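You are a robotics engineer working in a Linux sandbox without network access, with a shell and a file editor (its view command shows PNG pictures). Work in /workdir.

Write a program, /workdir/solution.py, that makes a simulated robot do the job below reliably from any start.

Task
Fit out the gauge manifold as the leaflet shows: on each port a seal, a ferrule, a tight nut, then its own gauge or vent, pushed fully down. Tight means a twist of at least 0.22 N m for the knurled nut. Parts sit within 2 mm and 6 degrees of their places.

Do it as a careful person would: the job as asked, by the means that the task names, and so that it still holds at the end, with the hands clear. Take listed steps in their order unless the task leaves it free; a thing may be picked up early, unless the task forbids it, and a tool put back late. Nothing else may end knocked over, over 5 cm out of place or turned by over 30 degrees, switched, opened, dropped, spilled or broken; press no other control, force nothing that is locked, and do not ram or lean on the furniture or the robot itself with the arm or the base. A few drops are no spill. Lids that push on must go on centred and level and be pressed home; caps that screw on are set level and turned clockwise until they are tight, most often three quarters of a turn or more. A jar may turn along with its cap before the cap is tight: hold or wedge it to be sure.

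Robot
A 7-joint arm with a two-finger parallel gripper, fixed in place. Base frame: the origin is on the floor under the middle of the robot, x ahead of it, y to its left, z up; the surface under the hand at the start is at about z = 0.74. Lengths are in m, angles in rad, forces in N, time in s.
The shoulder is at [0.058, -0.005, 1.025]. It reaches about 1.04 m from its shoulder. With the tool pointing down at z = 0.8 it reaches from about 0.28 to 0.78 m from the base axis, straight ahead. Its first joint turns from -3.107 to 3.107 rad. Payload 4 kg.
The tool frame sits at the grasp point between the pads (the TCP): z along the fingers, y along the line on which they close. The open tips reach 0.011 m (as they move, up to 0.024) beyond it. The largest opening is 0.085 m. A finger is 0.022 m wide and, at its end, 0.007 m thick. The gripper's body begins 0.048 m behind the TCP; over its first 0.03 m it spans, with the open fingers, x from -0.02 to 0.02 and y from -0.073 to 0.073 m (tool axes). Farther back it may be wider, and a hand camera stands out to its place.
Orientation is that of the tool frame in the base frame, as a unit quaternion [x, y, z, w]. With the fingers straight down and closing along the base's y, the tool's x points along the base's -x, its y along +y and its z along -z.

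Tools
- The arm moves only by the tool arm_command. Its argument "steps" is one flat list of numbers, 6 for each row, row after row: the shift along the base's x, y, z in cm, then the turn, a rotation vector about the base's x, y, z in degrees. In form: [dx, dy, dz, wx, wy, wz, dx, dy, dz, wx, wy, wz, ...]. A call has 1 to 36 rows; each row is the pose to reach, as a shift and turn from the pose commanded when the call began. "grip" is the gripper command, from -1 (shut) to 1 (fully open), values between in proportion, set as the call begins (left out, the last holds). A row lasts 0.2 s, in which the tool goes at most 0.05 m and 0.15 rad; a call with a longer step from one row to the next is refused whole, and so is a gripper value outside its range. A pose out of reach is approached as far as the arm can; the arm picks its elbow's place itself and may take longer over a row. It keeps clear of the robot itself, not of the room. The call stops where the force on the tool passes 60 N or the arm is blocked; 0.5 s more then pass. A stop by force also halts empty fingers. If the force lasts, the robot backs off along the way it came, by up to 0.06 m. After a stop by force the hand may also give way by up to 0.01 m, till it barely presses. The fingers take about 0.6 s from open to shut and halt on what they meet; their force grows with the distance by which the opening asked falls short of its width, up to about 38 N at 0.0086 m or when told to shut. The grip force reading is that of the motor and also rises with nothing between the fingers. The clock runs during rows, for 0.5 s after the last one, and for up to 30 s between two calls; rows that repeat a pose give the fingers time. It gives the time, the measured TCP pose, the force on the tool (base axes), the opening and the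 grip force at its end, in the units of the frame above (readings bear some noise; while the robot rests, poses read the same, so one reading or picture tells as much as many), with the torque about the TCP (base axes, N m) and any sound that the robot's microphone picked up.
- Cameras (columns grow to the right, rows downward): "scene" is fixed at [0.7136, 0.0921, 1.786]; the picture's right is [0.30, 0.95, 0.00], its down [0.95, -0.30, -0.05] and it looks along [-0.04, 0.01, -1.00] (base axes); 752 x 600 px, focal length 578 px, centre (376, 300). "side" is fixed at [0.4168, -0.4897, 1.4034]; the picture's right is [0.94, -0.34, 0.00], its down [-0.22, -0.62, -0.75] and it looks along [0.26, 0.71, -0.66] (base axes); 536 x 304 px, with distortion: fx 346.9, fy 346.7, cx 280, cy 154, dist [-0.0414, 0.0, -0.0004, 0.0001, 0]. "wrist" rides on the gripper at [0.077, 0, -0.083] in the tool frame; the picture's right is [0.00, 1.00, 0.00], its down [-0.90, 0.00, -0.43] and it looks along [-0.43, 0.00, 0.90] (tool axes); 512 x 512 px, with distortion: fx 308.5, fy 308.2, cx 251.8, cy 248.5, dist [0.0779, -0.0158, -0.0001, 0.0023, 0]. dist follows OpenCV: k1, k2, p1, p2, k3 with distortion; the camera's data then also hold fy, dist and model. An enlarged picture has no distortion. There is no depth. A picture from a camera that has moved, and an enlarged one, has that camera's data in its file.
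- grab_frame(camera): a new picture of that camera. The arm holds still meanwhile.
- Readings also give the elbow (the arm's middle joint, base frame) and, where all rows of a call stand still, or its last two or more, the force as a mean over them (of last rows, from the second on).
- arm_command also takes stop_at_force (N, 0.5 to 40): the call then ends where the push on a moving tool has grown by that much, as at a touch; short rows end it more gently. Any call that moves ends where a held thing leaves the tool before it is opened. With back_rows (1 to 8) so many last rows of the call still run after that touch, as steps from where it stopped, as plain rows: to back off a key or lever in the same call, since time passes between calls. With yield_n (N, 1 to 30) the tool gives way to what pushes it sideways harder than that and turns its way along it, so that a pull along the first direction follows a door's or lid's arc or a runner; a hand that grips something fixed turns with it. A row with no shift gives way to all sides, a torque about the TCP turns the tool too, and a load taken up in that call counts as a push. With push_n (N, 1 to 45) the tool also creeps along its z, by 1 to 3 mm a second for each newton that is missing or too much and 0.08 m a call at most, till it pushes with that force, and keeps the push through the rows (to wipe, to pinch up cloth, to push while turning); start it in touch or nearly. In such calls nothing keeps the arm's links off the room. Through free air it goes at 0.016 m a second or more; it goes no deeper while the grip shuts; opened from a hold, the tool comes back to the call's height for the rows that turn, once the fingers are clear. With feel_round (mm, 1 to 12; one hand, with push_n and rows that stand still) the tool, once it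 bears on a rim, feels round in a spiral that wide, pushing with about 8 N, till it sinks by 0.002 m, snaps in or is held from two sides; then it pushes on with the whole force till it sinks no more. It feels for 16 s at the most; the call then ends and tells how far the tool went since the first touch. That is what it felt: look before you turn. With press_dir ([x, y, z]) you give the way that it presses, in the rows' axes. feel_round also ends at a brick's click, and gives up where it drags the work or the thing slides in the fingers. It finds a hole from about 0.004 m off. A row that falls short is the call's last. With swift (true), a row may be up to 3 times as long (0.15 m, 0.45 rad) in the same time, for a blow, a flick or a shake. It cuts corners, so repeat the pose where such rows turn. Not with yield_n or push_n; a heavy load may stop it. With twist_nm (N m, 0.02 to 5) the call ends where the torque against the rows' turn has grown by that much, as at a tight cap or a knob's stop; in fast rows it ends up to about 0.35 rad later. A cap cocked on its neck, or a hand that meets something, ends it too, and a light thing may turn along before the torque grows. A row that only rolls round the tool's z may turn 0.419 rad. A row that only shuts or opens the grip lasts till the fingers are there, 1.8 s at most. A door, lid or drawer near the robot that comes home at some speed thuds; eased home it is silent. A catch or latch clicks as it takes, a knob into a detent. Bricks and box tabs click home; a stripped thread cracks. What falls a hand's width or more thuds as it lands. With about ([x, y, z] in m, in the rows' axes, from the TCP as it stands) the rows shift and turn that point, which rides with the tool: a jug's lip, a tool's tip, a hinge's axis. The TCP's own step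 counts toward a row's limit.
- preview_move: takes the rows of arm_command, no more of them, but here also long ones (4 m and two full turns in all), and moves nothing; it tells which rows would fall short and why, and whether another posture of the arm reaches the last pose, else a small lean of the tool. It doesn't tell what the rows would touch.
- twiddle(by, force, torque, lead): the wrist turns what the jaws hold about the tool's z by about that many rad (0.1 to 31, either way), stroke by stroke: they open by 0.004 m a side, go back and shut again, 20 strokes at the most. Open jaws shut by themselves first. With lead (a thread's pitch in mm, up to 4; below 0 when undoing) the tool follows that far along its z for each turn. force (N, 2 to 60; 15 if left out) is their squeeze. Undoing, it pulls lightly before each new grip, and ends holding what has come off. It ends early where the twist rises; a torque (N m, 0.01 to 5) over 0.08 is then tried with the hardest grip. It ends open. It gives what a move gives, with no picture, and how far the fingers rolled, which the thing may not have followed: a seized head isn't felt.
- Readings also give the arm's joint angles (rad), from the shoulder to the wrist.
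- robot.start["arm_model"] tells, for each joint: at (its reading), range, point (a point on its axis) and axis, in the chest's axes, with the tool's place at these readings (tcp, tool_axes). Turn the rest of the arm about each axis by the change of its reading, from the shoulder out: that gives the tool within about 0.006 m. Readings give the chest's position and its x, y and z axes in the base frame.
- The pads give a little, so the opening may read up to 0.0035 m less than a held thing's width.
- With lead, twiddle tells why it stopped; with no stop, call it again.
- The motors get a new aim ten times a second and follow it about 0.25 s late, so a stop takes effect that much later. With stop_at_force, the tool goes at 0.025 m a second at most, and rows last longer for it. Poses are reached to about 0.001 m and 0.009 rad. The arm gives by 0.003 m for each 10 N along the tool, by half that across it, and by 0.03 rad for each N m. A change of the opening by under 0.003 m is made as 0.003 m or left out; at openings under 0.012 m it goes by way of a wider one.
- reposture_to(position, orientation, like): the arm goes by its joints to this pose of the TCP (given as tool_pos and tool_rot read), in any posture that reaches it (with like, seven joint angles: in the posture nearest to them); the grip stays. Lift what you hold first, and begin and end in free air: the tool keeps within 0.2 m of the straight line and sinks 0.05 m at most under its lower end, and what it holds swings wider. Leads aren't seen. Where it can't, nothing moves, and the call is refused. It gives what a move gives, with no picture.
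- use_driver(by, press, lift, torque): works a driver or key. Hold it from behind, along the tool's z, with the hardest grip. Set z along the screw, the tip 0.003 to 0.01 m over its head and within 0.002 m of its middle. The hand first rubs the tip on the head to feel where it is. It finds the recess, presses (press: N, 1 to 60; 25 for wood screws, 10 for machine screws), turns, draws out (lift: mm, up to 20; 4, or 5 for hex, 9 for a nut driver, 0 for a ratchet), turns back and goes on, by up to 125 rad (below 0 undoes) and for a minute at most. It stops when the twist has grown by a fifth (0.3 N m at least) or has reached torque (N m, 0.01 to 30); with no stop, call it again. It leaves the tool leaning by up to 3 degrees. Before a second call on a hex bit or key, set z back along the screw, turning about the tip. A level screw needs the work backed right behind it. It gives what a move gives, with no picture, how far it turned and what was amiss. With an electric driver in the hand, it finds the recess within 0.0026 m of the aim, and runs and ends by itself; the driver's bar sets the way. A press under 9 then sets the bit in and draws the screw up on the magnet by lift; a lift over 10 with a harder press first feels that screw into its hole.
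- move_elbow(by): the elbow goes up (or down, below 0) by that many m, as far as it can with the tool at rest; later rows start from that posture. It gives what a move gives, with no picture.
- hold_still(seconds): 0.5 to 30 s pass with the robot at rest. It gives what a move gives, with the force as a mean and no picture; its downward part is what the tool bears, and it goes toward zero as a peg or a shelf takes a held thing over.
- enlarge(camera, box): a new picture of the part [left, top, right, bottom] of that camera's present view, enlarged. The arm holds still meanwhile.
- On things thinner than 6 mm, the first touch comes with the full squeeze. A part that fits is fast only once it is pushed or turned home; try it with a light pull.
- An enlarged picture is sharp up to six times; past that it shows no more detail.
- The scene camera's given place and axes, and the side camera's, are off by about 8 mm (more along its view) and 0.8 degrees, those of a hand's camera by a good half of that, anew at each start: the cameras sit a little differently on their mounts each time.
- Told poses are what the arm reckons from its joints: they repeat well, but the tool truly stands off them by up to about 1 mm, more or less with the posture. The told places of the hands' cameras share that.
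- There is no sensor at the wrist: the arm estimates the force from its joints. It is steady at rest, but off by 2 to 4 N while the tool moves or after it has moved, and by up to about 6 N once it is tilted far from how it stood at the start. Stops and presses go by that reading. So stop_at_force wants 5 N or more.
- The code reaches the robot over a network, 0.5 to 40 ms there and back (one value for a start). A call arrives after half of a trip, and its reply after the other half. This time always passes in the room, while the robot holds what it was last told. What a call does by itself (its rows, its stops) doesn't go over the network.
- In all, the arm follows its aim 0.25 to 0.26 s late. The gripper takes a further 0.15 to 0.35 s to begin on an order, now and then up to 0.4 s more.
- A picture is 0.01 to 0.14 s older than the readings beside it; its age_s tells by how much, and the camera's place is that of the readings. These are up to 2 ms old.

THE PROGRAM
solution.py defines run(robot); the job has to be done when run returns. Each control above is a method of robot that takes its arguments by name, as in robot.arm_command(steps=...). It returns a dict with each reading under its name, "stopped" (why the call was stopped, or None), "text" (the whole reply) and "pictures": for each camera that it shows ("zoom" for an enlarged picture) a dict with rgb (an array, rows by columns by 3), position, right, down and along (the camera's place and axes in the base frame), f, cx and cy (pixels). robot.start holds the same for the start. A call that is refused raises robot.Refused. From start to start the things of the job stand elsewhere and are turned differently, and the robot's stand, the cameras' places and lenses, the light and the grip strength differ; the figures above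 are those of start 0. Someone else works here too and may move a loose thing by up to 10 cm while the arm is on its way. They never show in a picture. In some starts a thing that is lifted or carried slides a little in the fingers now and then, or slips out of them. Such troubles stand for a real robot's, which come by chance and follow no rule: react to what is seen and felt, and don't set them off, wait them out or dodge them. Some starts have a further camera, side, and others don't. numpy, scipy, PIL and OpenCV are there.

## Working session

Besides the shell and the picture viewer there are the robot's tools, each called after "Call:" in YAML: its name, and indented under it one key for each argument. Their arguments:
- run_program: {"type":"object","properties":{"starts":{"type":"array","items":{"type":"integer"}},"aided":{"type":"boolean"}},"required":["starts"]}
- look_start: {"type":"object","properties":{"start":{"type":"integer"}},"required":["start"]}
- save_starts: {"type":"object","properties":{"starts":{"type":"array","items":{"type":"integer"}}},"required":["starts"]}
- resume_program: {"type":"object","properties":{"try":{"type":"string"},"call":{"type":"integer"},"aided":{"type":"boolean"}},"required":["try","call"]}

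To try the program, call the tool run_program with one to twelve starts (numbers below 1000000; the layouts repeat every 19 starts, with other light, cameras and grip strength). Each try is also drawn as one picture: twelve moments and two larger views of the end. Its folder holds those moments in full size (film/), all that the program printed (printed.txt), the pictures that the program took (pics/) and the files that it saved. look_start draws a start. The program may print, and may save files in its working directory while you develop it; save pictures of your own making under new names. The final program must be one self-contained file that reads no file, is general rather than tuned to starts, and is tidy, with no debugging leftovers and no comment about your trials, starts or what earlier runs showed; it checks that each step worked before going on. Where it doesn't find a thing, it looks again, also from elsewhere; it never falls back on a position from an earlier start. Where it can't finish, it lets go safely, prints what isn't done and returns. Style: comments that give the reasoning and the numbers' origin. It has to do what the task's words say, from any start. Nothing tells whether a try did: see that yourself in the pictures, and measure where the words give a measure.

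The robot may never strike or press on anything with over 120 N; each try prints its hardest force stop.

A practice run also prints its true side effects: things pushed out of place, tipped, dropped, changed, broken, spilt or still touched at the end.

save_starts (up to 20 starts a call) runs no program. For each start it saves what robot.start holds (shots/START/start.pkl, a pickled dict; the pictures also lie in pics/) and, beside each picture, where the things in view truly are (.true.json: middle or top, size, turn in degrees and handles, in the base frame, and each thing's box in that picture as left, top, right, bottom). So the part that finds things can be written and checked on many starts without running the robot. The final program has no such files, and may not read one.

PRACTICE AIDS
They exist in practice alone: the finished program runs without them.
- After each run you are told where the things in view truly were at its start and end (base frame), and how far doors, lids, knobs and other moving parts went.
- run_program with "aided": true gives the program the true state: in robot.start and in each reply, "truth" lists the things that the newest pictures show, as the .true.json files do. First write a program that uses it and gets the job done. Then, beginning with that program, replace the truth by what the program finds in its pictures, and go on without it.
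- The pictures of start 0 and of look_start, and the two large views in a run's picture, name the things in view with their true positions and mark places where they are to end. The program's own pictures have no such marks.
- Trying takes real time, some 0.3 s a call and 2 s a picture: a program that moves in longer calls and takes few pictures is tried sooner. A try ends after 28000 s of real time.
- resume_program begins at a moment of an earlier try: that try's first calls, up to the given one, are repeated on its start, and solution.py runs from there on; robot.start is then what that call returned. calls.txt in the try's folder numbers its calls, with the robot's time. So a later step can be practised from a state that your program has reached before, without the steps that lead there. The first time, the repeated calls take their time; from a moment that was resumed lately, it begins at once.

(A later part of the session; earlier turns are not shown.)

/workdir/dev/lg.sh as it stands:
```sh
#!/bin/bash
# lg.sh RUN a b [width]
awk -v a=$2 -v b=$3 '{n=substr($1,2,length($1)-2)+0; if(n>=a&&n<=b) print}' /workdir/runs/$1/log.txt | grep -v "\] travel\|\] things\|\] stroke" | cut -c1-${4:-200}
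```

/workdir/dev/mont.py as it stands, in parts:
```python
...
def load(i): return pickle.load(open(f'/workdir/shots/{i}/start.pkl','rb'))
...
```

Call:
run_program:
  starts: [1006,153,154,155,156,157,158,159,160,161,162,163]
  aided: true

```text
start 1006: the program ran to its end; ended at 1241 s after 582 calls; force stops 0; side effects: none; picture: runs/058_start1006/film.png
truly, at the start (base frame, m): rubber seal middle [0.701, -0.187, 0.757], turned -102.0 degrees; brass ferrule middle [0.516, 0.282, 0.745], turned 55.0 degrees; thermal gauge middle [0.877, 0.398, 0.794], turned 172.0 degrees; rubber seal middle [0.713, -0.129, 0.757], turned -102.0 degrees; brass ferrule middle [0.473, 0.198, 0.745], turned 87.0 degrees; thermocouple gauge middle [0.717, 0.548, 0.793], turned -31.0 degrees; rubber seal middle [0.642, -0.175, 0.757], turned -102.0 degrees; brass ferrule middle [0.484, 0.392, 0.745], turned 139.0 degrees; cold cathode gauge middle [0.564, 0.197, 0.795], turned -106.0 degrees; rubber seal middle [0.655, -0.117, 0.757], turned -102.0 degrees; brass ferrule middle [0.805, 0.418, 0.745], turned 121.0 degrees; vent fitting middle [0.722, 0.137, 0.786], turned -58.0 degrees; knurled nut middle [0.579, 0.106, 0.749], turned 151.0 degrees; knurled nut middle [0.791, -0.284, 0.749], turned 143.0 degrees; knurled nut middle [0.567, -0.133, 0.749], turned 129.0 degrees; knurled nut middle [0.507, 0.058, 0.749], turned 46.0 degrees
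truly, at the end (base frame, m): rubber seal middle [0.685, -0.01, 0.81], turned -102.0 degrees; brass ferrule middle [0.685, 0.07, 0.817], turned 55.0 degrees; thermal gauge middle [0.685, 0.23, 0.85], turned -149.0 degrees; rubber seal middle [0.685, 0.149, 0.81], turned -115.0 degrees; brass ferrule middle [0.685, 0.15, 0.817], turned 76.0 degrees; thermocouple gauge middle [0.685, 0.15, 0.849], turned -8.0 degrees; rubber seal middle [0.685, 0.069, 0.81], turned 64.0 degrees; brass ferrule middle [0.685, -0.01, 0.817], turned 128.0 degrees; cold cathode gauge middle [0.685, 0.07, 0.851], turned -117.0 degrees; rubber seal middle [0.685, 0.23, 0.81], turned -103.0 degrees; brass ferrule middle [0.685, 0.23, 0.817], turned 101.0 degrees; vent fitting middle [0.685, -0.01, 0.842], turned -48.0 degrees; knurled nut middle [0.685, 0.07, 0.817], turned 82.0 degrees; knurled nut middle [0.685, 0.23, 0.817], turned 162.0 degrees; knurled nut middle [0.685, -0.01, 0.817], turned 117.0 degrees; knurled nut middle [0.685, 0.15, 0.817], turned 31.0 degrees
calls 582 wall 1386

start 153: the program ran to its end; ended at 1018 s after 488 calls; force stops 0; side effects: none; picture: runs/058_start153/film.png
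truly, at the start (base frame, m): rubber seal middle [0.644, -0.122, 0.757], turned -124.0 degrees; brass ferrule middle [0.633, 0.076, 0.745], turned -145.0 degrees; thermal gauge middle [0.671, 0.284, 0.794], turned 43.0 degrees; rubber seal middle [0.678, -0.073, 0.757], turned -124.0 degrees; brass ferrule middle [0.687, 0.142, 0.745], turned -100.0 degrees; thermocouple gauge middle [0.766, 0.567, 0.793], turned 91.0 degrees; rubber seal middle [0.595, -0.089, 0.757], turned -124.0 degrees; brass ferrule middle [0.452, 0.607, 0.745], turned 88.0 degrees; cold cathode gauge middle [0.625, 0.462, 0.795], turned -105.0 degrees; rubber seal middle [0.629, -0.039, 0.757], turned -124.0 degrees; brass ferrule middle [0.418, 0.119, 0.745], turned -125.0 degrees; vent fitting middle [0.402, 0.415, 0.786], turned 146.0 degrees; knurled nut middle [0.473, 0.449, 0.749], turned -63.0 degrees; knurled nut middle [0.496, 0.269, 0.749], turned -69.0 degrees; knurled nut middle [0.459, -0.074, 0.749], turned -170.0 degrees; knurled nut middle [0.423, 0.013, 0.749], turned 77.0 degrees
truly, at the end (base frame, m): brass ferrule middle [0.585, 0.22, 0.817], turned -145.0 degrees; thermal gauge middle [0.585, 0.38, 0.85], turned 43.0 degrees; brass ferrule middle [0.585, 0.14, 0.817], turned -100.0 degrees; thermocouple gauge middle [0.585, 0.3, 0.849], turned 40.0 degrees; brass ferrule middle [0.585, 0.3, 0.817], turned 87.0 degrees; cold cathode gauge middle [0.585, 0.22, 0.851], turned -105.0 degrees; brass ferrule middle [0.585, 0.38, 0.817], turned -125.0 degrees; vent fitting middle [0.585, 0.14, 0.842], turned 146.0 degrees; knurled nut middle [0.585, 0.22, 0.817], turned -125.0 degrees; knurled nut middle [0.585, 0.14, 0.817], turned -102.0 degrees; knurled nut middle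 [0.585, 0.38, 0.817], turned 180.0 degrees; knurled nut middle [0.585, 0.3, 0.817], turned 67.0 degrees; leaflet middle [0.853, 0.21, 0.873], turned -98.0 degrees; gauge holder middle [0.595, 0.56, 0.754], turned -90.0 degrees
calls 488 wall 1126

start 154: the program ran to its end; ended at 1097 s after 522 calls; force stops 0; side effects: none; picture: runs/058_start154/film.png
truly, at the start (base frame, m): rubber seal middle [0.702, -0.128, 0.757], turned -98.0 degrees; brass ferrule middle [0.422, 0.264, 0.745], turned 147.0 degrees; thermal gauge middle [0.691, 0.646, 0.794], turned 3.0 degrees; rubber seal middle [0.711, -0.069, 0.757], turned -98.0 degrees; brass ferrule middle [0.572, -0.065, 0.745], turned 161.0 degrees; thermocouple gauge middle [0.518, 0.265, 0.793], turned 33.0 degrees; rubber seal middle [0.643, -0.12, 0.757], turned -98.0 degrees; brass ferrule middle [0.468, 0.203, 0.745], turned 25.0 degrees; cold cathode gauge middle [0.809, 0.632, 0.795], turned 105.0 degrees; rubber seal middle [0.651, -0.06, 0.757], turned -98.0 degrees; brass ferrule middle [0.553, 0.412, 0.745], turned 172.0 degrees; vent fitting middle [0.542, 0.216, 0.754], turned 111.0 degrees; knurled nut middle [0.58, 0.026, 0.749], turned 101.0 degrees; knurled nut middle [0.726, 0.014, 0.749], turned 23.0 degrees; knurled nut middle [0.495, 0.12, 0.749], turned 173.0 degrees; knurled nut middle [0.542, -0.195, 0.749], turned 93.0 degrees
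truly, at the end (base frame, m): rubber seal middle [0.635, 0.33, 0.81], turned -63.0 degrees; brass ferrule middle [0.635, 0.33, 0.817], turned 144.0 degrees; thermal gauge middle [0.635, 0.33, 0.85], turned 13.0 degrees; rubber seal middle [0.635, 0.17, 0.81], turned -89.0 degrees; brass ferrule middle [0.635, 0.17, 0.817], turned 162.0 degrees; thermocouple gauge middle [0.635, 0.25, 0.849], turned 53.0 degrees; rubber seal middle [0.635, 0.249, 0.81], turned -78.0 degrees; brass ferrule middle [0.635, 0.25, 0.817], turned 26.0 degrees; cold cathode gauge middle [0.635, 0.17, 0.851], turned 155.0 degrees; rubber seal middle [0.635, 0.09, 0.81], turned -89.0 degrees; brass ferrule middle [0.635, 0.09, 0.817], turned 171.0 degrees; vent fitting middle [0.635, 0.09, 0.842], turned 70.0 degrees; knurled nut middle [0.635, 0.09, 0.817], turned 118.0 degrees; knurled nut middle [0.635, 0.17, 0.817], turned 53.0 degrees; knurled nut middle [0.635, 0.33, 0.817], turned -172.0 degrees; knurled nut middle [0.635, 0.25, 0.817], turned 112.0 degrees
calls 522 wall 1236

start 155: the program ran to its end; ended at 1145 s after 548 calls; force stops 0; side effects: none; picture: runs/058_start155/film.png
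truly, at the start (base frame, m): rubber seal middle [0.357, -0.568, 0.757], turned -114.0 degrees; brass ferrule middle [0.44, -0.596, 0.745], turned -49.0 degrees; thermal gauge middle [0.844, -0.1, 0.794], turned 40.0 degrees; rubber seal middle [0.381, -0.514, 0.757], turned -114.0 degrees; brass ferrule middle [0.663, -0.26, 0.745], turned -14.0 degrees; thermocouple gauge middle [0.506, -0.257, 0.793], turned -128.0 degrees; rubber seal middle [0.302, -0.544, 0.757], turned -114.0 degrees; brass ferrule middle [0.503, -0.17, 0.745], turned 84.0 degrees; cold cathode gauge middle [0.614, -0.118, 0.795], turned -138.0 degrees; rubber seal middle [0.326, -0.489, 0.757], turned -114.0 degrees; brass ferrule middle [0.677, 0.014, 0.745], turned 135.0 degrees; vent fitting middle [0.6, -0.395, 0.786], turned -26.0 degrees; knurled nut middle [0.475, -0.321, 0.749], turned 120.0 degrees; knurled nut middle [0.403, -0.253, 0.749], turned -31.0 degrees; knurled nut middle [0.344, -0.369, 0.749], turned 110.0 degrees; knurled nut middle [0.256, -0.398, 0.749], turned -4.0 degrees
truly, at the end (base frame, m): brass ferrule middle [0.556, -0.343, 0.817], turned -49.0 degrees; thermal gauge middle [0.612, -0.286, 0.85], turned 20.0 degrees; brass ferrule middle [0.612, -0.286, 0.817], turned -54.0 degrees; thermocouple gauge middle [0.555, -0.343, 0.849], turned -132.0 degrees; brass ferrule middle [0.442, -0.456, 0.817], turned 84.0 degrees; cold cathode gauge middle [0.499, -0.399, 0.851], turned -148.0 degrees; brass ferrule middle [0.498, -0.4, 0.817], turned 136.0 degrees; vent fitting middle [0.442, -0.456, 0.842], turned -27.0 degrees; knurled nut middle [0.499, -0.399, 0.817], turned 106.0 degrees; knurled nut middle [0.612, -0.286, 0.817], turned 132.0 degrees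; knurled nut middle [0.442, -0.456, 0.817], turned 88.0 degrees; knurled nut middle [0.555, -0.343, 0.817], turned -39.0 degrees; gauge holder middle [0.746, -0.166, 0.754], turned -135.0 degrees; leaflet middle [0.671, -0.588, 0.873], turned -141.0 degrees; seal board middle [0.344, -0.531, 0.747], turned -114.0 degrees
calls 548 wall 1265

start 156: the program ran to its end; ended at 1046 s after 501 calls; force stops 0; side effects: none; picture: runs/058_start156/film.png
truly, at the start (base frame, m): rubber seal middle [0.579, -0.179, 0.757], turned -79.0 degrees; brass ferrule middle [0.411, 0.183, 0.745], turned 1.0 degrees; thermal gauge middle [0.39, 0.252, 0.794], turned -89.0 degrees; rubber seal middle [0.568, -0.12, 0.757], turned -79.0 degrees; brass ferrule middle [0.688, 0.05, 0.745], turned -10.0 degrees; thermocouple gauge middle [0.471, 0.528, 0.793], turned 74.0 degrees; rubber seal middle [0.52, -0.19, 0.757], turned -79.0 degrees; brass ferrule middle [0.354, 0.002, 0.745], turned -81.0 degrees; cold cathode gauge middle [0.56, 0.429, 0.795], turned 167.0 degrees; rubber seal middle [0.509, -0.131, 0.757], turned -79.0 degrees; brass ferrule middle [0.436, 0.056, 0.745], turned -11.0 degrees; vent fitting middle [0.491, 0.051, 0.786], turned -114.0 degrees; knurled nut middle [0.424, -0.111, 0.749], turned -78.0 degrees; knurled nut middle [0.682, -0.07, 0.749], turned -85.0 degrees; knurled nut middle [0.489, 0.174, 0.749], turned 139.0 degrees; knurled nut middle [0.479, -0.036, 0.749], turned -76.0 degrees
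truly, at the end (base frame, m): rubber seal middle [0.585, 0.069, 0.81], turned -80.0 degrees; brass ferrule middle [0.586, 0.07, 0.817], turned 0.0 degrees; thermal gauge middle [0.585, 0.23, 0.85], turned -109.0 degrees; rubber seal middle [0.585, 0.23, 0.81], turned -76.0 degrees; brass ferrule middle [0.585, -0.01, 0.817], turned -23.0 degrees; thermocouple gauge middle [0.585, 0.15, 0.849], turned 84.0 degrees; rubber seal middle [0.585, 0.15, 0.81], turned -80.0 degrees; brass ferrule middle [0.585, 0.15, 0.817], turned -80.0 degrees; cold cathode gauge middle [0.585, 0.07, 0.851], turned 166.0 degrees; rubber seal middle [0.585, -0.01, 0.81], turned -81.0 degrees; brass ferrule middle [0.586, 0.23, 0.817], turned -11.0 degrees; vent fitting middle [0.585, -0.01, 0.842], turned -114.0 degrees; knurled nut middle [0.585, 0.23, 0.817], turned -88.0 degrees; knurled nut middle [0.585, 0.07, 0.817], turned -129.0 degrees; knurled nut middle [0.585, -0.01, 0.817], turned 99.0 degrees; knurled nut middle [0.585, 0.15, 0.817], turned -115.0 degrees
calls 501 wall 1162

start 157: the program ran to its end; ended at 1313 s after 662 calls; force stops 1, the hardest at 60 N; side effects: none; picture: runs/058_start157/film.png
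truly, at the start (base frame, m): rubber seal middle [0.684, -0.02, 0.757], turned -67.0 degrees; brass ferrule middle [0.518, 0.404, 0.745], turned -134.0 degrees; thermal gauge middle [0.5, 0.313, 0.794], turned -74.0 degrees; rubber seal middle [0.661, 0.035, 0.757], turned -67.0 degrees; brass ferrule middle [0.674, 0.223, 0.745], turned -33.0 degrees; thermocouple gauge middle [0.731, 0.253, 0.793], turned -19.0 degrees; rubber seal middle [0.629, -0.044, 0.757], turned -67.0 degrees; brass ferrule middle [0.61, 0.686, 0.745], turned 123.0 degrees; cold cathode gauge middle [0.484, 0.513, 0.795], turned -116.0 degrees; rubber seal middle [0.605, 0.011, 0.757], turned -67.0 degrees; brass ferrule middle [0.755, 0.587, 0.745], turned -171.0 degrees; vent fitting middle [0.421, 0.324, 0.786], turned 111.0 degrees; knurled nut middle [0.686, 0.116, 0.749], turned -146.0 degrees; knurled nut middle [0.517, -0.073, 0.749], turned 29.0 degrees; knurled nut middle [0.477, 0.194, 0.749], turned -145.0 degrees; knurled nut middle [0.692, -0.133, 0.749], turned 149.0 degrees
truly, at the end (base frame, m): brass ferrule middle [0.635, 0.14, 0.817], turned -142.0 degrees; thermal gauge middle [0.635, 0.38, 0.85], turned -74.0 degrees; thermocouple gauge middle [0.635, 0.3, 0.849], turned 16.0 degrees; brass ferrule middle [0.635, 0.22, 0.817], turned 143.0 degrees; cold cathode gauge middle [0.635, 0.22, 0.851], turned -117.0 degrees; brass ferrule middle [0.635, 0.38, 0.817], turned 157.0 degrees; vent fitting middle [0.635, 0.14, 0.842], turned 82.0 degrees; knurled nut middle [0.635, 0.38, 0.817], turned 149.0 degrees; knurled nut middle [0.635, 0.22, 0.817], turned -9.0 degrees; knurled nut middle [0.635, 0.14, 0.817], turned -173.0 degrees; knurled nut middle [0.635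, 0.3, 0.817], turned 138.0 degrees; gauge holder middle [0.645, 0.56, 0.754], turned -90.0 degrees; leaflet middle [0.877, 0.263, 0.873], turned -90.0 degrees
calls 662 wall 1424

start 158: the program ran to its end; ended at 1030 s after 494 calls; force stops 0; side effects: none; picture: runs/058_start158/film.png
truly, at the start (base frame, m): rubber seal middle [0.689, -0.144, 0.757], turned -88.0 degrees; brass ferrule middle [0.441, 0.326, 0.745], turned -93.0 degrees; thermal gauge middle [0.497, 0.139, 0.794], turned -160.0 degrees; rubber seal middle [0.687, -0.084, 0.757], turned -88.0 degrees; brass ferrule middle [0.529, 0.355, 0.745], turned 4.0 degrees; thermocouple gauge middle [0.457, 0.38, 0.793], turned 127.0 degrees; rubber seal middle [0.629, -0.146, 0.757], turned -88.0 degrees; brass ferrule middle [0.583, 0.217, 0.745], turned 151.0 degrees; cold cathode gauge middle [0.832, 0.526, 0.795], turned 167.0 degrees; rubber seal middle [0.627, -0.086, 0.757], turned -88.0 degrees; brass ferrule middle [0.724, 0.374, 0.745], turned 67.0 degrees; vent fitting middle [0.479, 0.223, 0.786], turned -152.0 degrees; knurled nut middle [0.725, 0.162, 0.749], turned -108.0 degrees; knurled nut middle [0.526, -0.117, 0.749], turned 66.0 degrees; knurled nut middle [0.581, 0.033, 0.749], turned -144.0 degrees; knurled nut middle [0.673, -0.013, 0.749], turned 13.0 degrees
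truly, at the end (base frame, m): rubber seal middle [0.635, 0.33, 0.81], turned -75.0 degrees; brass ferrule middle [0.635, 0.33, 0.817], turned -94.0 degrees; thermal gauge middle [0.635, 0.33, 0.85], turned -160.0 degrees; rubber seal middle [0.635, 0.169, 0.81], turned -89.0 degrees; brass ferrule middle [0.635, 0.09, 0.817], turned 4.0 degrees; thermocouple gauge middle [0.635, 0.25, 0.849], turned 106.0 degrees; rubber seal middle [0.635, 0.25, 0.81], turned -82.0 degrees; brass ferrule middle [0.635, 0.17, 0.817], turned 151.0 degrees; cold cathode gauge middle [0.635, 0.17, 0.851], turned -113.0 degrees; rubber seal middle [0.635, 0.089, 0.81], turned -87.0 degrees; brass ferrule middle [0.635, 0.25, 0.817], turned 67.0 degrees; vent fitting middle [0.635, 0.09, 0.842], turned -153.0 degrees; knurled nut middle [0.635, 0.09, 0.817], turned -142.0 degrees; knurled nut middle [0.635, 0.25, 0.817], turned 81.0 degrees; knurled nut middle [0.635, 0.17, 0.817], turned -168.0 degrees; knurled nut middle [0.635, 0.33, 0.817], turned -15.0 degrees
calls 494 wall 1146

start 159: the program ran to its end; ended at 1064 s after 504 calls; force stops 0; side effects: none; picture: runs/058_start159/film.png
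truly, at the start (base frame, m): rubber seal middle [0.65, -0.107, 0.757], turned -114.0 degrees; brass ferrule middle [0.715, 0.207, 0.745], turned 180.0 degrees; thermal gauge middle [0.686, 0.384, 0.794], turned 75.0 degrees; rubber seal middle [0.675, -0.052, 0.757], turned -114.0 degrees; brass ferrule middle [0.518, 0.18, 0.745], turned 27.0 degrees; thermocouple gauge middle [0.787, 0.623, 0.793], turned -18.0 degrees; rubber seal middle [0.595, -0.082, 0.757], turned -114.0 degrees; brass ferrule middle [0.512, 0.375, 0.745], turned 62.0 degrees; cold cathode gauge middle [0.533, 0.541, 0.795], turned -112.0 degrees; rubber seal middle [0.62, -0.028, 0.757], turned -114.0 degrees; brass ferrule middle [0.449, 0.408, 0.745], turned 38.0 degrees; vent fitting middle [0.603, 0.693, 0.786], turned -112.0 degrees; knurled nut middle [0.463, 0.29, 0.749], turned 151.0 degrees; knurled nut middle [0.506, -0.116, 0.749], turned 151.0 degrees; knurled nut middle [0.56, 0.24, 0.749], turned 19.0 degrees; knurled nut middle [0.474, 0.094, 0.749], turned -164.0 degrees
truly, at the end (base frame, m): rubber seal middle [0.635, 0.38, 0.81], turned -70.0 degrees; brass ferrule middle [0.635, 0.3, 0.817], turned -178.0 degrees; thermal gauge middle [0.635, 0.38, 0.85], turned 76.0 degrees; rubber seal middle [0.635, 0.22, 0.81], turned -99.0 degrees; brass ferrule middle [0.635, 0.22, 0.817], turned 27.0 degrees; thermocouple gauge middle [0.635, 0.3, 0.849], turned -54.0 degrees; rubber seal middle [0.635, 0.3, 0.81], turned -82.0 degrees; brass ferrule middle [0.635, 0.139, 0.817], turned 52.0 degrees; cold cathode gauge middle [0.635, 0.22, 0.851], turned -122.0 degrees; rubber seal middle [0.635, 0.14, 0.81], turned -85.0 degrees; brass ferrule middle [0.635, 0.38, 0.817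], turned 28.0 degrees; vent fitting middle [0.635, 0.14, 0.842], turned -83.0 degrees; knurled nut middle [0.635, 0.14, 0.817], turned 115.0 degrees; knurled nut middle [0.635, 0.3, 0.817], turned -168.0 degrees; knurled nut middle [0.635, 0.22, 0.817], turned -8.0 degrees; knurled nut middle [0.635, 0.38, 0.817], turned 176.0 degrees
calls 504 wall 1183

start 160: the program ran to its end; ended at 1022 s after 498 calls; force stops 0; side effects: none; picture: runs/058_start160/film.png
truly, at the start (base frame, m): rubber seal middle [0.303, -0.507, 0.757], turned -164.0 degrees; brass ferrule middle [0.618, -0.319, 0.745], turned 78.0 degrees; thermal gauge middle [0.44, -0.12, 0.794], turned -170.0 degrees; rubber seal middle [0.361, -0.491, 0.757], turned -164.0 degrees; brass ferrule middle [0.603, 0.015, 0.745], turned 28.0 degrees; thermocouple gauge middle [0.726, -0.164, 0.793], turned -10.0 degrees; rubber seal middle [0.287, -0.45, 0.757], turned -164.0 degrees; brass ferrule middle [0.695, -0.282, 0.745], turned -15.0 degrees; cold cathode gauge middle [0.701, 0.109, 0.795], turned 66.0 degrees; rubber seal middle [0.345, -0.433, 0.757], turned -164.0 degrees; brass ferrule middle [0.863, 0.033, 0.745], turned 115.0 degrees; vent fitting middle [0.645, 0.05, 0.786], turned -56.0 degrees; knurled nut middle [0.515, -0.049, 0.749], turned -58.0 degrees; knurled nut middle [0.516, -0.438, 0.749], turned 34.0 degrees; knurled nut middle [0.248, -0.284, 0.749], turned 166.0 degrees; knurled nut middle [0.512, -0.237, 0.749], turned -92.0 degrees
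truly, at the end (base frame, m): rubber seal middle [0.647, -0.18, 0.81], turned -119.0 degrees; brass ferrule middle [0.478, -0.35, 0.817], turned 78.0 degrees; thermal gauge middle [0.647, -0.18, 0.85], turned -172.0 degrees; rubber seal middle [0.534, -0.293, 0.81], turned -140.0 degrees; brass ferrule middle [0.534, -0.293, 0.817], turned -1.0 degrees; thermocouple gauge middle [0.591, -0.237, 0.849], turned -20.0 degrees; rubber seal middle [0.591, -0.237, 0.81], turned -130.0 degrees; brass ferrule middle [0.591, -0.237, 0.817], turned -15.0 degrees; cold cathode gauge middle [0.534, -0.293, 0.851], turned 69.0 degrees; rubber seal middle [0.477, -0.35, 0.81], turned -150.0 degrees; brass ferrule middle [0.647, -0.181, 0.817], turned 135.0 degrees; vent fitting middle [0.477, -0.35, 0.842], turned -66.0 degrees; knurled nut middle [0.59, -0.237, 0.817], turned -125.0 degrees; knurled nut middle [0.534, -0.293, 0.817], turned 8.0 degrees; knurled nut middle [0.647, -0.18, 0.817], turned -164.0 degrees; knurled nut middle [0.477, -0.35, 0.817], turned -106.0 degrees
calls 498 wall 1124

start 161: the program ran to its end; ended at 1037 s after 495 calls; force stops 0; side effects: none; picture: runs/058_start161/film.png
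truly, at the start (base frame, m): rubber seal middle [0.732, -0.23, 0.757], turned -77.0 degrees; brass ferrule middle [0.6, 0.011, 0.745], turned -89.0 degrees; thermal gauge middle [0.693, 0.35, 0.794], turned -173.0 degrees; rubber seal middle [0.719, -0.171, 0.757], turned -77.0 degrees; brass ferrule middle [0.754, 0.297, 0.745], turned 123.0 degrees; thermocouple gauge middle [0.493, 0.288, 0.793], turned -170.0 degrees; rubber seal middle [0.674, -0.243, 0.757], turned -77.0 degrees; brass ferrule middle [0.768, 0.156, 0.745], turned -41.0 degrees; cold cathode gauge middle [0.869, 0.441, 0.795], turned -90.0 degrees; rubber seal middle [0.66, -0.185, 0.757], turned -77.0 degrees; brass ferrule middle [0.631, 0.287, 0.745], turned -85.0 degrees; vent fitting middle [0.599, 0.372, 0.786], turned 10.0 degrees; knurled nut middle [0.546, 0.016, 0.749], turned 11.0 degrees; knurled nut middle [0.507, -0.142, 0.749], turned 40.0 degrees; knurled nut middle [0.562, -0.058, 0.749], turned 20.0 degrees; knurled nut middle [0.755, -0.064, 0.749], turned -35.0 degrees
truly, at the end (base frame, m): rubber seal middle [0.685, 0.15, 0.81], turned -83.0 degrees; brass ferrule middle [0.685, 0.15, 0.817], turned -89.0 degrees; thermal gauge middle [0.685, 0.23, 0.85], turned -163.0 degrees; rubber seal middle [0.685, 0.069, 0.81], turned -80.0 degrees; brass ferrule middle [0.685, 0.07, 0.817], turned 133.0 degrees; thermocouple gauge middle [0.685, 0.15, 0.849], turned 173.0 degrees; rubber seal middle [0.685, 0.23, 0.81], turned -79.0 degrees; brass ferrule middle [0.685, -0.01, 0.817], turned -51.0 degrees; cold cathode gauge middle [0.685, 0.07, 0.851], turned -69.0 degrees; rubber seal middle [0.685, -0.011, 0.81], turned -81.0 degrees; brass ferrule middle [0.685,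 0.23, 0.817], turned -5.0 degrees; vent fitting middle [0.685, -0.01, 0.842], turned 10.0 degrees; knurled nut middle [0.685, -0.01, 0.817], turned 7.0 degrees; knurled nut middle [0.685, 0.23, 0.817], turned 36.0 degrees; knurled nut middle [0.685, 0.15, 0.817], turned -5.0 degrees; knurled nut middle [0.685, 0.07, 0.817], turned -55.0 degrees
calls 495 wall 1176

start 162: the program ran to its end; ended at 1043 s after 491 calls; force stops 0; side effects: none; picture: runs/058_start162/film.png
truly, at the start (base frame, m): rubber seal middle [0.674, -0.267, 0.757], turned -77.0 degrees; brass ferrule middle [0.53, 0.326, 0.745], turned 81.0 degrees; thermal gauge middle [0.758, 0.217, 0.794], turned 149.0 degrees; rubber seal middle [0.66, -0.209, 0.757], turned -77.0 degrees; brass ferrule middle [0.596, 0.066, 0.745], turned 21.0 degrees; thermocouple gauge middle [0.476, 0.046, 0.793], turned 165.0 degrees; rubber seal middle [0.616, -0.281, 0.757], turned -77.0 degrees; brass ferrule middle [0.77, 0.057, 0.745], turned -173.0 degrees; cold cathode gauge middle [0.56, 0.138, 0.795], turned 76.0 degrees; rubber seal middle [0.602, -0.223, 0.757], turned -77.0 degrees; brass ferrule middle [0.821, 0.427, 0.745], turned -154.0 degrees; vent fitting middle [0.821, 0.364, 0.786], turned 72.0 degrees; knurled nut middle [0.548, -0.07, 0.749], turned 34.0 degrees; knurled nut middle [0.582, 0.239, 0.749], turned -29.0 degrees; knurled nut middle [0.805, -0.32, 0.749], turned 141.0 degrees; knurled nut middle [0.497, -0.186, 0.749], turned 109.0 degrees
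truly, at the end (base frame, m): brass ferrule middle [0.685, 0.1, 0.817], turned 81.0 degrees; thermal gauge middle [0.685, 0.18, 0.85], turned 150.0 degrees; thermocouple gauge middle [0.685, 0.1, 0.849], turned -154.0 degrees; brass ferrule middle [0.685, -0.06, 0.817], turned -173.0 degrees; cold cathode gauge middle [0.685, 0.02, 0.851], turned 56.0 degrees; brass ferrule middle [0.685, 0.18, 0.817], turned 146.0 degrees; vent fitting middle [0.685, -0.06, 0.842], turned 83.0 degrees; knurled nut middle [0.685, 0.02, 0.817], turned 24.0 degrees; knurled nut middle [0.685, -0.06, 0.817], turned -68.0 degrees; knurled nut middle [0.685, 0.18, 0.817], turned 124.0 degrees; knurled nut middle [0.685, 0.1, 0.817], turned 91.0 degrees; leaflet middle [0.932, 0.039, 0.873], turned -96.0 degrees; seal board middle [0.638, -0.245, 0.747], turned -77.0 degrees
calls 491 wall 1136

start 163: the program ran to its end; ended at 1010 s after 490 calls; force stops 0; side effects: none; picture: runs/058_start163/film.png
truly, at the start (base frame, m): rubber seal middle [0.642, -0.217, 0.757], turned -93.0 degrees; brass ferrule middle [0.629, 0.117, 0.745], turned -102.0 degrees; thermal gauge middle [0.659, 0.309, 0.794], turned 102.0 degrees; rubber seal middle [0.644, -0.157, 0.757], turned -93.0 degrees; brass ferrule middle [0.489, 0.114, 0.745], turned 121.0 degrees; thermocouple gauge middle [0.489, 0.478, 0.793], turned 53.0 degrees; rubber seal middle [0.582, -0.214, 0.757], turned -93.0 degrees; brass ferrule middle [0.396, 0.302, 0.745], turned 70.0 degrees; cold cathode gauge middle [0.458, 0.312, 0.795], turned -94.0 degrees; rubber seal middle [0.585, -0.154, 0.757], turned -93.0 degrees; brass ferrule middle [0.466, -0.004, 0.745], turned 132.0 degrees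; vent fitting middle [0.785, 0.376, 0.786], turned 1.0 degrees; knurled nut middle [0.52, -0.074, 0.749], turned -10.0 degrees; knurled nut middle [0.563, 0.292, 0.749], turned 34.0 degrees; knurled nut middle [0.481, 0.246, 0.749], turned -174.0 degrees; knurled nut middle [0.481, -0.185, 0.749], turned -20.0 degrees
truly, at the end (base frame, m): thermal gauge middle [0.585, 0.23, 0.85], turned 93.0 degrees; brass ferrule middle [0.585, -0.01, 0.817], turned 118.0 degrees; thermocouple gauge middle [0.585, 0.15, 0.849], turned 63.0 degrees; brass ferrule middle [0.585, 0.23, 0.817], turned -62.0 degrees; cold cathode gauge middle [0.585, 0.07, 0.851], turned -94.0 degrees; brass ferrule middle [0.585, 0.07, 0.817], turned 133.0 degrees; vent fitting middle [0.585, -0.01, 0.842], turned -5.0 degrees; knurled nut middle [0.585, -0.01, 0.817], turned -38.0 degrees; knurled nut middle [0.585, 0.23, 0.817], turned -79.0 degrees; knurled nut middle [0.585, 0.15, 0.817], turned 179.0 degrees; knurled nut middle [0.585, 0.07, 0.817], turned -24.0 degrees; seal board middle [0.613, -0.186, 0.747], turned -93.0 degrees; leaflet middle [0.857, 0.067, 0.873], turned -78.0 degrees
calls 490 wall 1139
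```

```bash
cd /workdir; cp -r dev/src dev/src_058; grep -E "TROUBLE|STOP|glimpse|set aside|feel |unwind|tight False|pinch" runs/058_start*/log.txt | cut -c1-210; python3 dev/drops.py 058 | cut -c1-200; cat runs/058_start*/printed.txt | sort | uniq -c | grep -v calls
```

```text
runs/058_start1006/log.txt:[75] pinch 0.0024 34.2 [-2.4 -0.5  5.5]
runs/058_start1006/log.txt:[176] TROUBLE the ferrule does not lie as it seemed to
runs/058_start1006/log.txt:[213] set aside vent fitting [0.722  0.1374 0.7858] [0.4829 0.4106 0.7398] False
runs/058_start1006/log.txt:[531] TROUBLE the thermocouple gauge does not lie as it seemed to
runs/058_start1006/log.txt:[546] set aside thermocouple gauge [0.7554 0.5978 0.7556] [ 0.4699 -0.1579  0.7556] True
runs/058_start154/log.txt:[298] STOP [ -0.2023   0.2333 -59.3716] 9 [-0.1   0.68 -0.55  1.78  0.47  0.81 -0.16] [ 0.27  0.6   0.    1.8  -0.    0.74  0.26] [1.0, -1.7, -1.5] stopped in row 6: the held thing lef
runs/058_start154/log.txt:[298] TROUBLE stopped in row 6: the held thing left the tool; the commanded pose is now the measured one
runs/058_start154/log.txt:[305] TROUBLE the nut does not lie as it seemed to
runs/058_start154/log.txt:[478] STOP [ 24.737   13.4958 -75.6765] 10 [ 0.77  1.26 -0.52  0.52  0.92  0.84 -0.68] [ 0.88  1.22  0.    0.53  0.33  0.75 -0.52] [0.9, -0.4, 0.0] stopped in row 6: the held thing lef
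runs/058_start154/log.txt:[478] TROUBLE stopped in row 6: the held thing left the tool; the commanded pose is now the measured one
runs/058_start155/log.txt:[238] STOP [  0.493    1.0411 -59.3741] 9 [-0.91  0.78 -0.42  1.52  0.37  0.93 -0.85] [-0.66  0.73  0.    1.53 -0.    0.88 -0.56] [0.7, -0.8, 0.4] stopped in row 6: the held thing left
runs/058_start155/log.txt:[238] TROUBLE stopped in row 6: the held thing left the tool; the commanded pose is now the measured one
runs/058_start155/log.txt:[368] STOP [ -0.1135  -0.1402 -20.0741] 9 [-1.03  0.57 -0.57  1.83  0.39  0.86 -0.25] [-0.64  0.49  0.    1.84 -0.01  0.8   0.12] [1.6, -1.4, -0.2] stopped in row 7: the held thing lef
runs/058_start155/log.txt:[368] TROUBLE stopped in row 7: the held thing left the tool; the commanded pose is now the measured one
runs/058_start155/log.txt:[378] STOP [ 0.2122 -0.7532 -0.0741] 9 [-0.97  0.54 -0.54  1.78  0.34  0.91 -0.41] [-0.6   0.47  0.    1.8  -0.    0.87 -0.1 ] [0.6, -0.7, 0.2] stopped in row 9: the held thing left th
runs/058_start155/log.txt:[378] TROUBLE stopped in row 9: the held thing left the tool; the commanded pose is now the measured one
runs/058_start155/log.txt:[385] TROUBLE the nut does not lie as it seemed to
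runs/058_start155/log.txt:[395] pinch 0.0408 28.4 [-0.3 -2.4  3.6]
runs/058_start157/log.txt:[49] STOP [  1.8844 -12.3291  -0.7486] 5 [ 0.02  0.72 -0.33  1.32  0.25  1.13  0.02] [0.21 0.69 0.   1.33 0.01 1.11 0.2 ] [-0.5, 0.7, 2.0] stopped in row 4: the held thing left the too
runs/058_start157/log.txt:[49] TROUBLE stopped in row 4: the held thing left the tool; the commanded pose is now the measured one
runs/058_start157/log.txt:[111] STOP [-0.2908  0.0229 -0.5255] 15 [ 0.52  0.97 -0.26  0.79  0.22  1.4  -0.53] [ 0.61  0.96  0.    0.79 -0.    1.39 -0.43] [0.2, -3.2, 0.8] stopped in row 15: the held thing left 
runs/058_start157/log.txt:[111] TROUBLE stopped in row 15: the held thing left the tool; the commanded pose is now the measured one
runs/058_start157/log.txt:[122] TROUBLE the fingers missed the seal
runs/058_start157/log.txt:[132] pinch 0.0004 0 [-0.6 -1.9  1.9]
runs/058_start157/log.txt:[133] TROUBLE the fingers have no proper hold of the fallen seal
runs/058_start157/log.txt:[142] TROUBLE the fingers missed the seal
runs/058_start157/log.txt:[152] pinch 0 15.5 [-1.4 -0.5  3. ]
runs/058_start157/log.txt:[153] TROUBLE the fingers have no proper hold of the fallen seal
runs/058_start157/log.txt:[162] TROUBLE the fingers missed the seal
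runs/058_start157/log.txt:[172] pinch 0 16.2 [-0.4  0.1  2.8]
runs/058_start157/log.txt:[173] TROUBLE the fingers have no proper hold of the fallen seal
runs/058_start157/log.txt:[182] TROUBLE the fingers missed the seal
runs/058_start157/log.txt:[192] pinch 0 9.7 [0.1 0.7 1.5]
runs/058_start157/log.txt:[193] TROUBLE the fingers have no proper hold of the fallen seal
runs/058_start157/log.txt:[202] TROUBLE the fingers missed the seal
runs/058_start157/log.txt:[212] pinch 0 16.2 [ 0.2 -2.2  1.1]
runs/058_start157/log.txt:[213] TROUBLE the fingers have no proper hold of the fallen seal
runs/058_start158/log.txt:[485] feel [ 2.445   2.5766 -5.7282] stopped in row 2: it sank and bears again, or is held from two sides; the commanded pose is now the measured one
runs/058_start159/log.txt:[169] set aside thermal gauge [0.687  0.3824 0.7941] [0.4361 0.4196 0.7401] False
runs/058_start160/log.txt:[37] glimpse [0.6977 0.1511 0.7657]
runs/058_start162/log.txt:[242] feel [-0.7108 -0.2946 -4.7035] stopped in row 2: it sank and bears again, or is held from two sides; the commanded pose is now the measured one
058_start154 298 nut t 1.5 calls 1 from [0.495 0.119 0.765] to [0.495 0.119 0.829] w 0.0404 22.1 -> 0.03 stopped in row 6:
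       298 [([0.497, 0.128, 0.749], 0)]
       304 [([0.432, 0.176, 0.749], 0)]
058_start154 478 thermal t 1.4 calls 1 from [0.684 0.641 0.83 ] to [0.684 0.64  0.878] w 0.04 18.3 -> 0.0312 stopped in row 6:
       478 [([0.692, 0.648, 0.794], 3)]
       479 [([0.69, 0.648, 0.794], 1)]
       480 [([0.69, 0.649, 0.794], 0)]
058_start155 238 nut t 1.6 calls 1 from [ 0.474 -0.321  0.765] to [ 0.474 -0.321  0.829] w 0.0404 23.0 -> 0.0316 stopped in row 6:
       238 [([0.461, -0.325, 0.749], 0)]
058_start155 368 nut t 1.8 calls 1 from [ 0.402 -0.254  0.765] to [ 0.403 -0.254  0.868] w 0.0408 23.6 -> 0.0324 stopped in row 7:
       368 [([0.419, -0.241, 0.749], 0)]
058_start155 378 nut t 2.0 calls 1 from [ 0.418 -0.241  0.766] to [ 0.419 -0.243  0.888] w 0.0408 28.9 -> 0.03 stopped in row 9:
       378 [([0.443, -0.21, 0.749], 180)]
058_start157 49 seal t 3.3 calls 2 from [0.605 0.012 0.779] to [0.6   0.112 0.901] w 0.0136 16.4 -> 0.0044 stopped in row 4:
       49 [([0.587, 0.054, 0.742], 180)]
058_start157 111 seal t 5.9 calls 2 from [0.588 0.053 0.765] to [0.596 0.373 0.901] w 0.0136 15.8 -> 0.0048 stopped in row 15
       111 [([0.522, 0.483, 0.752], 51)]
       112 [([0.532, 0.52, 0.742], 0)]
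```

```bash
cd /workdir && dev/lg.sh 058_start157 108 156 230 | grep -v "righting"; dev/lg.sh 058_start157 122 130 230 | grep righting | head; echo ...;  dev/lg.sh 058_start157 203 240 230 | grep -v righting
```

```text
[108] descend [ 0.2877 -0.042  -0.1568] [-0.8 -0.8  2.9] 
[109] grip 0.0136 15.8 [-1.5 -1.1  4.6]
[111] STOP [-0.2908  0.0229 -0.5255] 15 [ 0.52  0.97 -0.26  0.79  0.22  1.4  -0.53] [ 0.61  0.96  0.    0.79 -0.    1.39 -0.43] [0.2, -3.2, 0.8] stopped in row 15: the held thing left the tool; the commanded pose is
[111] TROUBLE stopped in row 15: the held thing left the tool; the commanded pose is now the measured one
[116] plan seal [0.5325 0.5192 0.743 ] tilt 0 higher 0 room 0.8236 25.57 cost 2.699
[118] plan seal [0.5328 0.5196 0.743 ] tilt 0 higher 0 room 1.725 25.57 cost 2.242
[120] measure seal [0.5325 0.5198 0.741 ] [-0.3594  0.1562  0.    ] 2.032 
[121] descend [0.6409 0.0379 3.3432] [-1.8 -2.1  5.8] 
[122] grip 0.0032 0.1 [0.5 0.6 3. ]
[122] TROUBLE the fingers missed the seal
[128] strays seal [(array([0.5323, 0.5211, 0.741 ]), -87, np.False_)]
[131] descend [ 0.0865 -0.0898  6.8432] [-0.7 -2.1  2. ] stopped in row 13: the force on the tool changed by as much as was asked; the commanded pose now lies on the row's line, as far along as the tool got
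[132] pinch 0.0004 0 [-0.6 -1.9  1.9]
[133] TROUBLE the fingers have no proper hold of the fallen seal
[136] plan seal [0.5328 0.518  0.743 ] tilt 0 higher 0 room 1.345 25.57 cost 2.463
[138] plan seal [0.533  0.5195 0.743 ] tilt 0 higher 0 room 2.063 25.57 cost 2.1
[140] measure seal [0.533  0.5187 0.741 ] [-0.0313 -0.7187  0.    ] 2.104 
[141] descend [0.0024 0.7569 3.2432] [-1.  -1.6  5.6] 
[142] grip 0.0024 0.4 [-0.7 -1.2  4.9]
[142] TROUBLE the fingers missed the seal
[148] strays seal [(array([0.5329, 0.5197, 0.741 ]), -87, np.False_)]
[151] descend [0.3137 0.2754 6.9432] [-1.3 -0.9  2.7] stopped in row 12: the force on the tool changed by as much as was asked; the commanded pose now lies on the row's line, as far along as the tool got
[152] pinch 0 15.5 [-1.4 -0.5  3. ]
[153] TROUBLE the fingers have no proper hold of the fallen seal
[156] plan seal [0.5331 0.5208 0.743 ] tilt 0 higher 0 room 2.572 25.57 cost 1.95
[128] righting seal [0.5323 0.5211 0.741 ] steep False flip False rise 0 [0. 0. 0.] tilt 0 0 seat [0.4751 0.0796 0.742 ] 2.523
[128] righting seal [0.5323 0.5211 0.741 ] steep False flip False rise 0 [0. 0. 0.] tilt 0 0 seat [0.435  0.4196 0.742 ] 2.523
[128] righting seal [0.5323 0.5211 0.741 ] steep False flip False rise 0 [0.007 0.    0.   ] tilt 0 0 seat [0.4751 0.0796 0.742 ] 1.669
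[128] righting seal [0.5323 0.5211 0.741 ] steep False flip False rise 0 [0.007 0.    0.   ] tilt 0 0 seat [0.435  0.4196 0.742 ] 1.669
[128] righting seal [0.5323 0.5211 0.741 ] steep False flip False rise 2 [0. 0. 0.] tilt 0 0 seat [0.4751 0.0796 0.742 ] 3.523
[128] righting seal [0.5323 0.5211 0.741 ] steep False flip False rise 2 [0. 0. 0.] tilt 0 0 seat [0.435  0.4196 0.742 ] 3.523
...
[208] strays seal [(array([0.5335, 0.5264, 0.741 ]), -132, np.False_)]
[211] descend [0.2718 0.5213 6.6432] [-0.4 -2.1  2.4] stopped in row 14: the force on the tool changed by as much as was asked; the commanded pose now lies on the row's line, as far along as the tool got
[212] pinch 0 16.2 [ 0.2 -2.2  1.1]
[213] TROUBLE the fingers have no proper hold of the fallen seal
[216] ===== ferrule 0
[216] plan ferrule [0.5194 0.4036 0.746 ] tilt 0 higher 0 room 13.73 23.12 cost 0.05676
[218] plan ferrule [0.5196 0.4035 0.746 ] tilt 0 higher 0 room 13.9 23.12 cost 0.01472
[220] measure ferrule [0.5181 0.4036 0.741 ] [-1.5625  0.1406  0.    ] 2.925 
[221] descend [-0.2818  0.091   0.2679] [ 0.  -0.6  4.2] 
[222] grip 0.0272 19.8 [-0.1 -0.7  4.2]
[225] hold ferrule w 0.0272 [-0.05  0.14  0.2 ] 2.8 | [-0.3   0.1   0.45] pitch 0.3906 2.81 tilt 0.081 TRUE [-0.3  0.8 -0.9] tilt 0
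[226] port 0 port [0.2   0.525 0.   ] 4.166
[228] descend [ 0.0288 -0.3568  2.1012] [-1.8 -1.7  6.7] 
[228] short -0.8988
[233] inspect ferrule [0.375 0.3   0.   ]
[233] ===== ferrule 1
[233] plan ferrule [0.6096 0.6846 0.746 ] tilt 30 higher 0 room 13.85 25.64 cost 1.267
[235] plan ferrule [0.611  0.6849 0.746 ] tilt 30 higher 0 room 14.02 25.64 cost 1.076
[237] measure ferrule [0.6101 0.6853 0.741 ] [-0.9375  0.4219  0.    ] 2.967 
[238] descend [-0.2371 -0.1122 -0.2281] [ 1.1 -3.   2.6] 
[239] grip 0.0268 19 [ 1.1 -3.1  2.7]
```

```bash
cd /workdir && dev/lg.sh 058_start1006 515 565 230 | grep -v "righting"; cat dev/ds.py; python3 - <<'E'
import sys; sys.path.insert(0,'dev')
from lib import *
import pickle
f=open('runs/058_start1006/rec.pkl','rb'); i=0; last=None
while True:
    try: n,kw,o=pickle.load(f)
    except EOFError: break
    for t in o.get('truth') or []:
        if 'thermocouple' in t['name']:
            k=(np.round(t['centre'],3).tolist(),t.get('tilt'))
            if k!=last: print(i,n,k,np.round(o['tool_pos'],3)); last=k
    i+=1
E
```

```text
[516] hold thermal gauge w 0.0396 [-0.07 -0.46 -0.31] 4.562 | [-0.48 -0.46 -0.31] pitch 0.2344 4.567 tilt 39.94 TRUE [-0.2  1.1 -0.2] tilt 0
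[517] port 3 nut [0.4125 0.175  0.    ] 4.241
[519] descend [-0.0633  0.3435 17.8901] [ 0.9 -0.7  5.3] stopped in row 22: the force on the tool changed by as much as was asked; the commanded pose now lies on the row's line, as far along as the tool got
[519] short 14.89
[524] colour 0.9988
[524] inspect thermal gauge [ 0.05  -0.025 -0.5  ]
[526] descend [0.6134 0.3406 5.8985] [-3.7 -1.5  8.8] 
[526] push -0.1015
[527] ===== thermocouple gauge 2
[527] plan thermocouple gauge [0.7385 0.5671 0.7556] tilt 40 higher 4.5 room 18.56 8.987 cost 3.369
[529] plan thermocouple gauge [0.7385 0.5671 0.7556] tilt 40 higher 4.5 room 18.56 8.987 cost 3.122
[531] measure thermocouple gauge [0.7903 0.5872 0.7556] [0.5958 8.366  0.    ] 0.07978 0.2895
[531] TROUBLE the thermocouple gauge does not lie as it seemed to
[536] colour 0.0541
[536] inspect thermocouple gauge None
[544] search [] []
[546] set aside thermocouple gauge [0.7554 0.5978 0.7556] [ 0.4699 -0.1579  0.7556] True
[546] plan thermocouple gauge [0.7554 0.5978 0.7556] tilt 135 higher 4.5 room 46.61 78.74 cost 3.548
[548] plan thermocouple gauge [0.7554 0.5978 0.7556] tilt 135 higher 4.5 room 46.61 78.74 cost 3.498
[550] measure thermocouple gauge [0.7222 0.5574 0.7556] [-0.1962  0.4146  0.    ] 2.085 0.696
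[551] descend [-0.3516  0.3574  0.1453] [0.1 1.1 5.6] 
[552] grip 0.0315 37.6 [0.1 1.3 5.5]
[555] hold thermocouple gauge w 0.0315 [-4.46 -0.56  1.34] 2.533 | [-4.03 -0.53  1.3 ] pitch -0.2344 2.538 tilt 44.09 TRUE [-0.7  0.3 -0.7] tilt 90
[557] descend [ 0.6006  0.2828 -0.302 ] [-0.4 -0.5  5. ] 
[560] plan thermocouple gauge [ 0.4807 -0.1065  0.7556] tilt 40 higher 4.5 room 73.32 8.987 cost 2.786
[562] plan thermocouple gauge [ 0.4723 -0.108   0.7556] tilt 40 higher 4.5 room 80.22 8.987 cost 2.676
[564] measure thermocouple gauge [ 0.4636 -0.1588  0.7556] [1.3648 0.693  0.    ] 1.454 0.7682
[565] descend [ 0.6119 -0.0571 -0.2731] [-1.1 -0.2 -1.7] 
import sys; sys.path.insert(0,'dev')
from lib import *
d=sys.argv[1]; a,b=int(sys.argv[2]),int(sys.argv[3]); size=int(sys.argv[4]) if len(sys.argv)>4 else 240
fs=[f for f in sorted(glob.glob(f'runs/{d}/d*.jpg')) if a<=int(f[-8:-4])<=b]
sheet([cv2.imread(f) for f in fs],min(len(fs),1200//size),size)
0 start ([0.717, 0.548, 0.793], 0) [0.489 0.016 1.068]
530 arm_command ([0.757, 0.597, 0.756], 90) [0.708 0.56  0.811]
553 arm_command ([0.736, 0.572, 0.879], 90) [0.737 0.576 0.892]
554 arm_command ([0.479, -0.14, 0.879], 90) [ 0.482 -0.135  0.893]
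556 arm_command ([0.482, -0.109, 0.804], 90) [ 0.485 -0.104  0.818]
557 arm_command ([0.482, -0.109, 0.758], 90) [ 0.486 -0.104  0.771]
558 arm_command ([0.48, -0.108, 0.756], 90) [ 0.486 -0.104  0.772]
559 arm_command ([0.474, -0.107, 0.756], 90) [ 0.485 -0.104  0.772]
567 arm_command ([0.48, -0.072, 0.88], 90) [ 0.485 -0.041  0.892]
568 arm_command ([0.685, 0.103, 0.916], 1) [0.684 0.092 0.947]
571 arm_command ([0.685, 0.151, 0.893], 1) [0.684 0.14  0.924]
572 arm_command ([0.685, 0.15, 0.863], 0) [0.685 0.139 0.893]
573 arm_command ([0.686, 0.149, 0.863], 1) [0.684 0.14  0.893]
580 arm_command ([0.686, 0.15, 0.849], 2) [0.686 0.152 0.924]
581 arm_command ([0.685, 0.15, 0.849], 0) [0.684 0.149 0.958]
```

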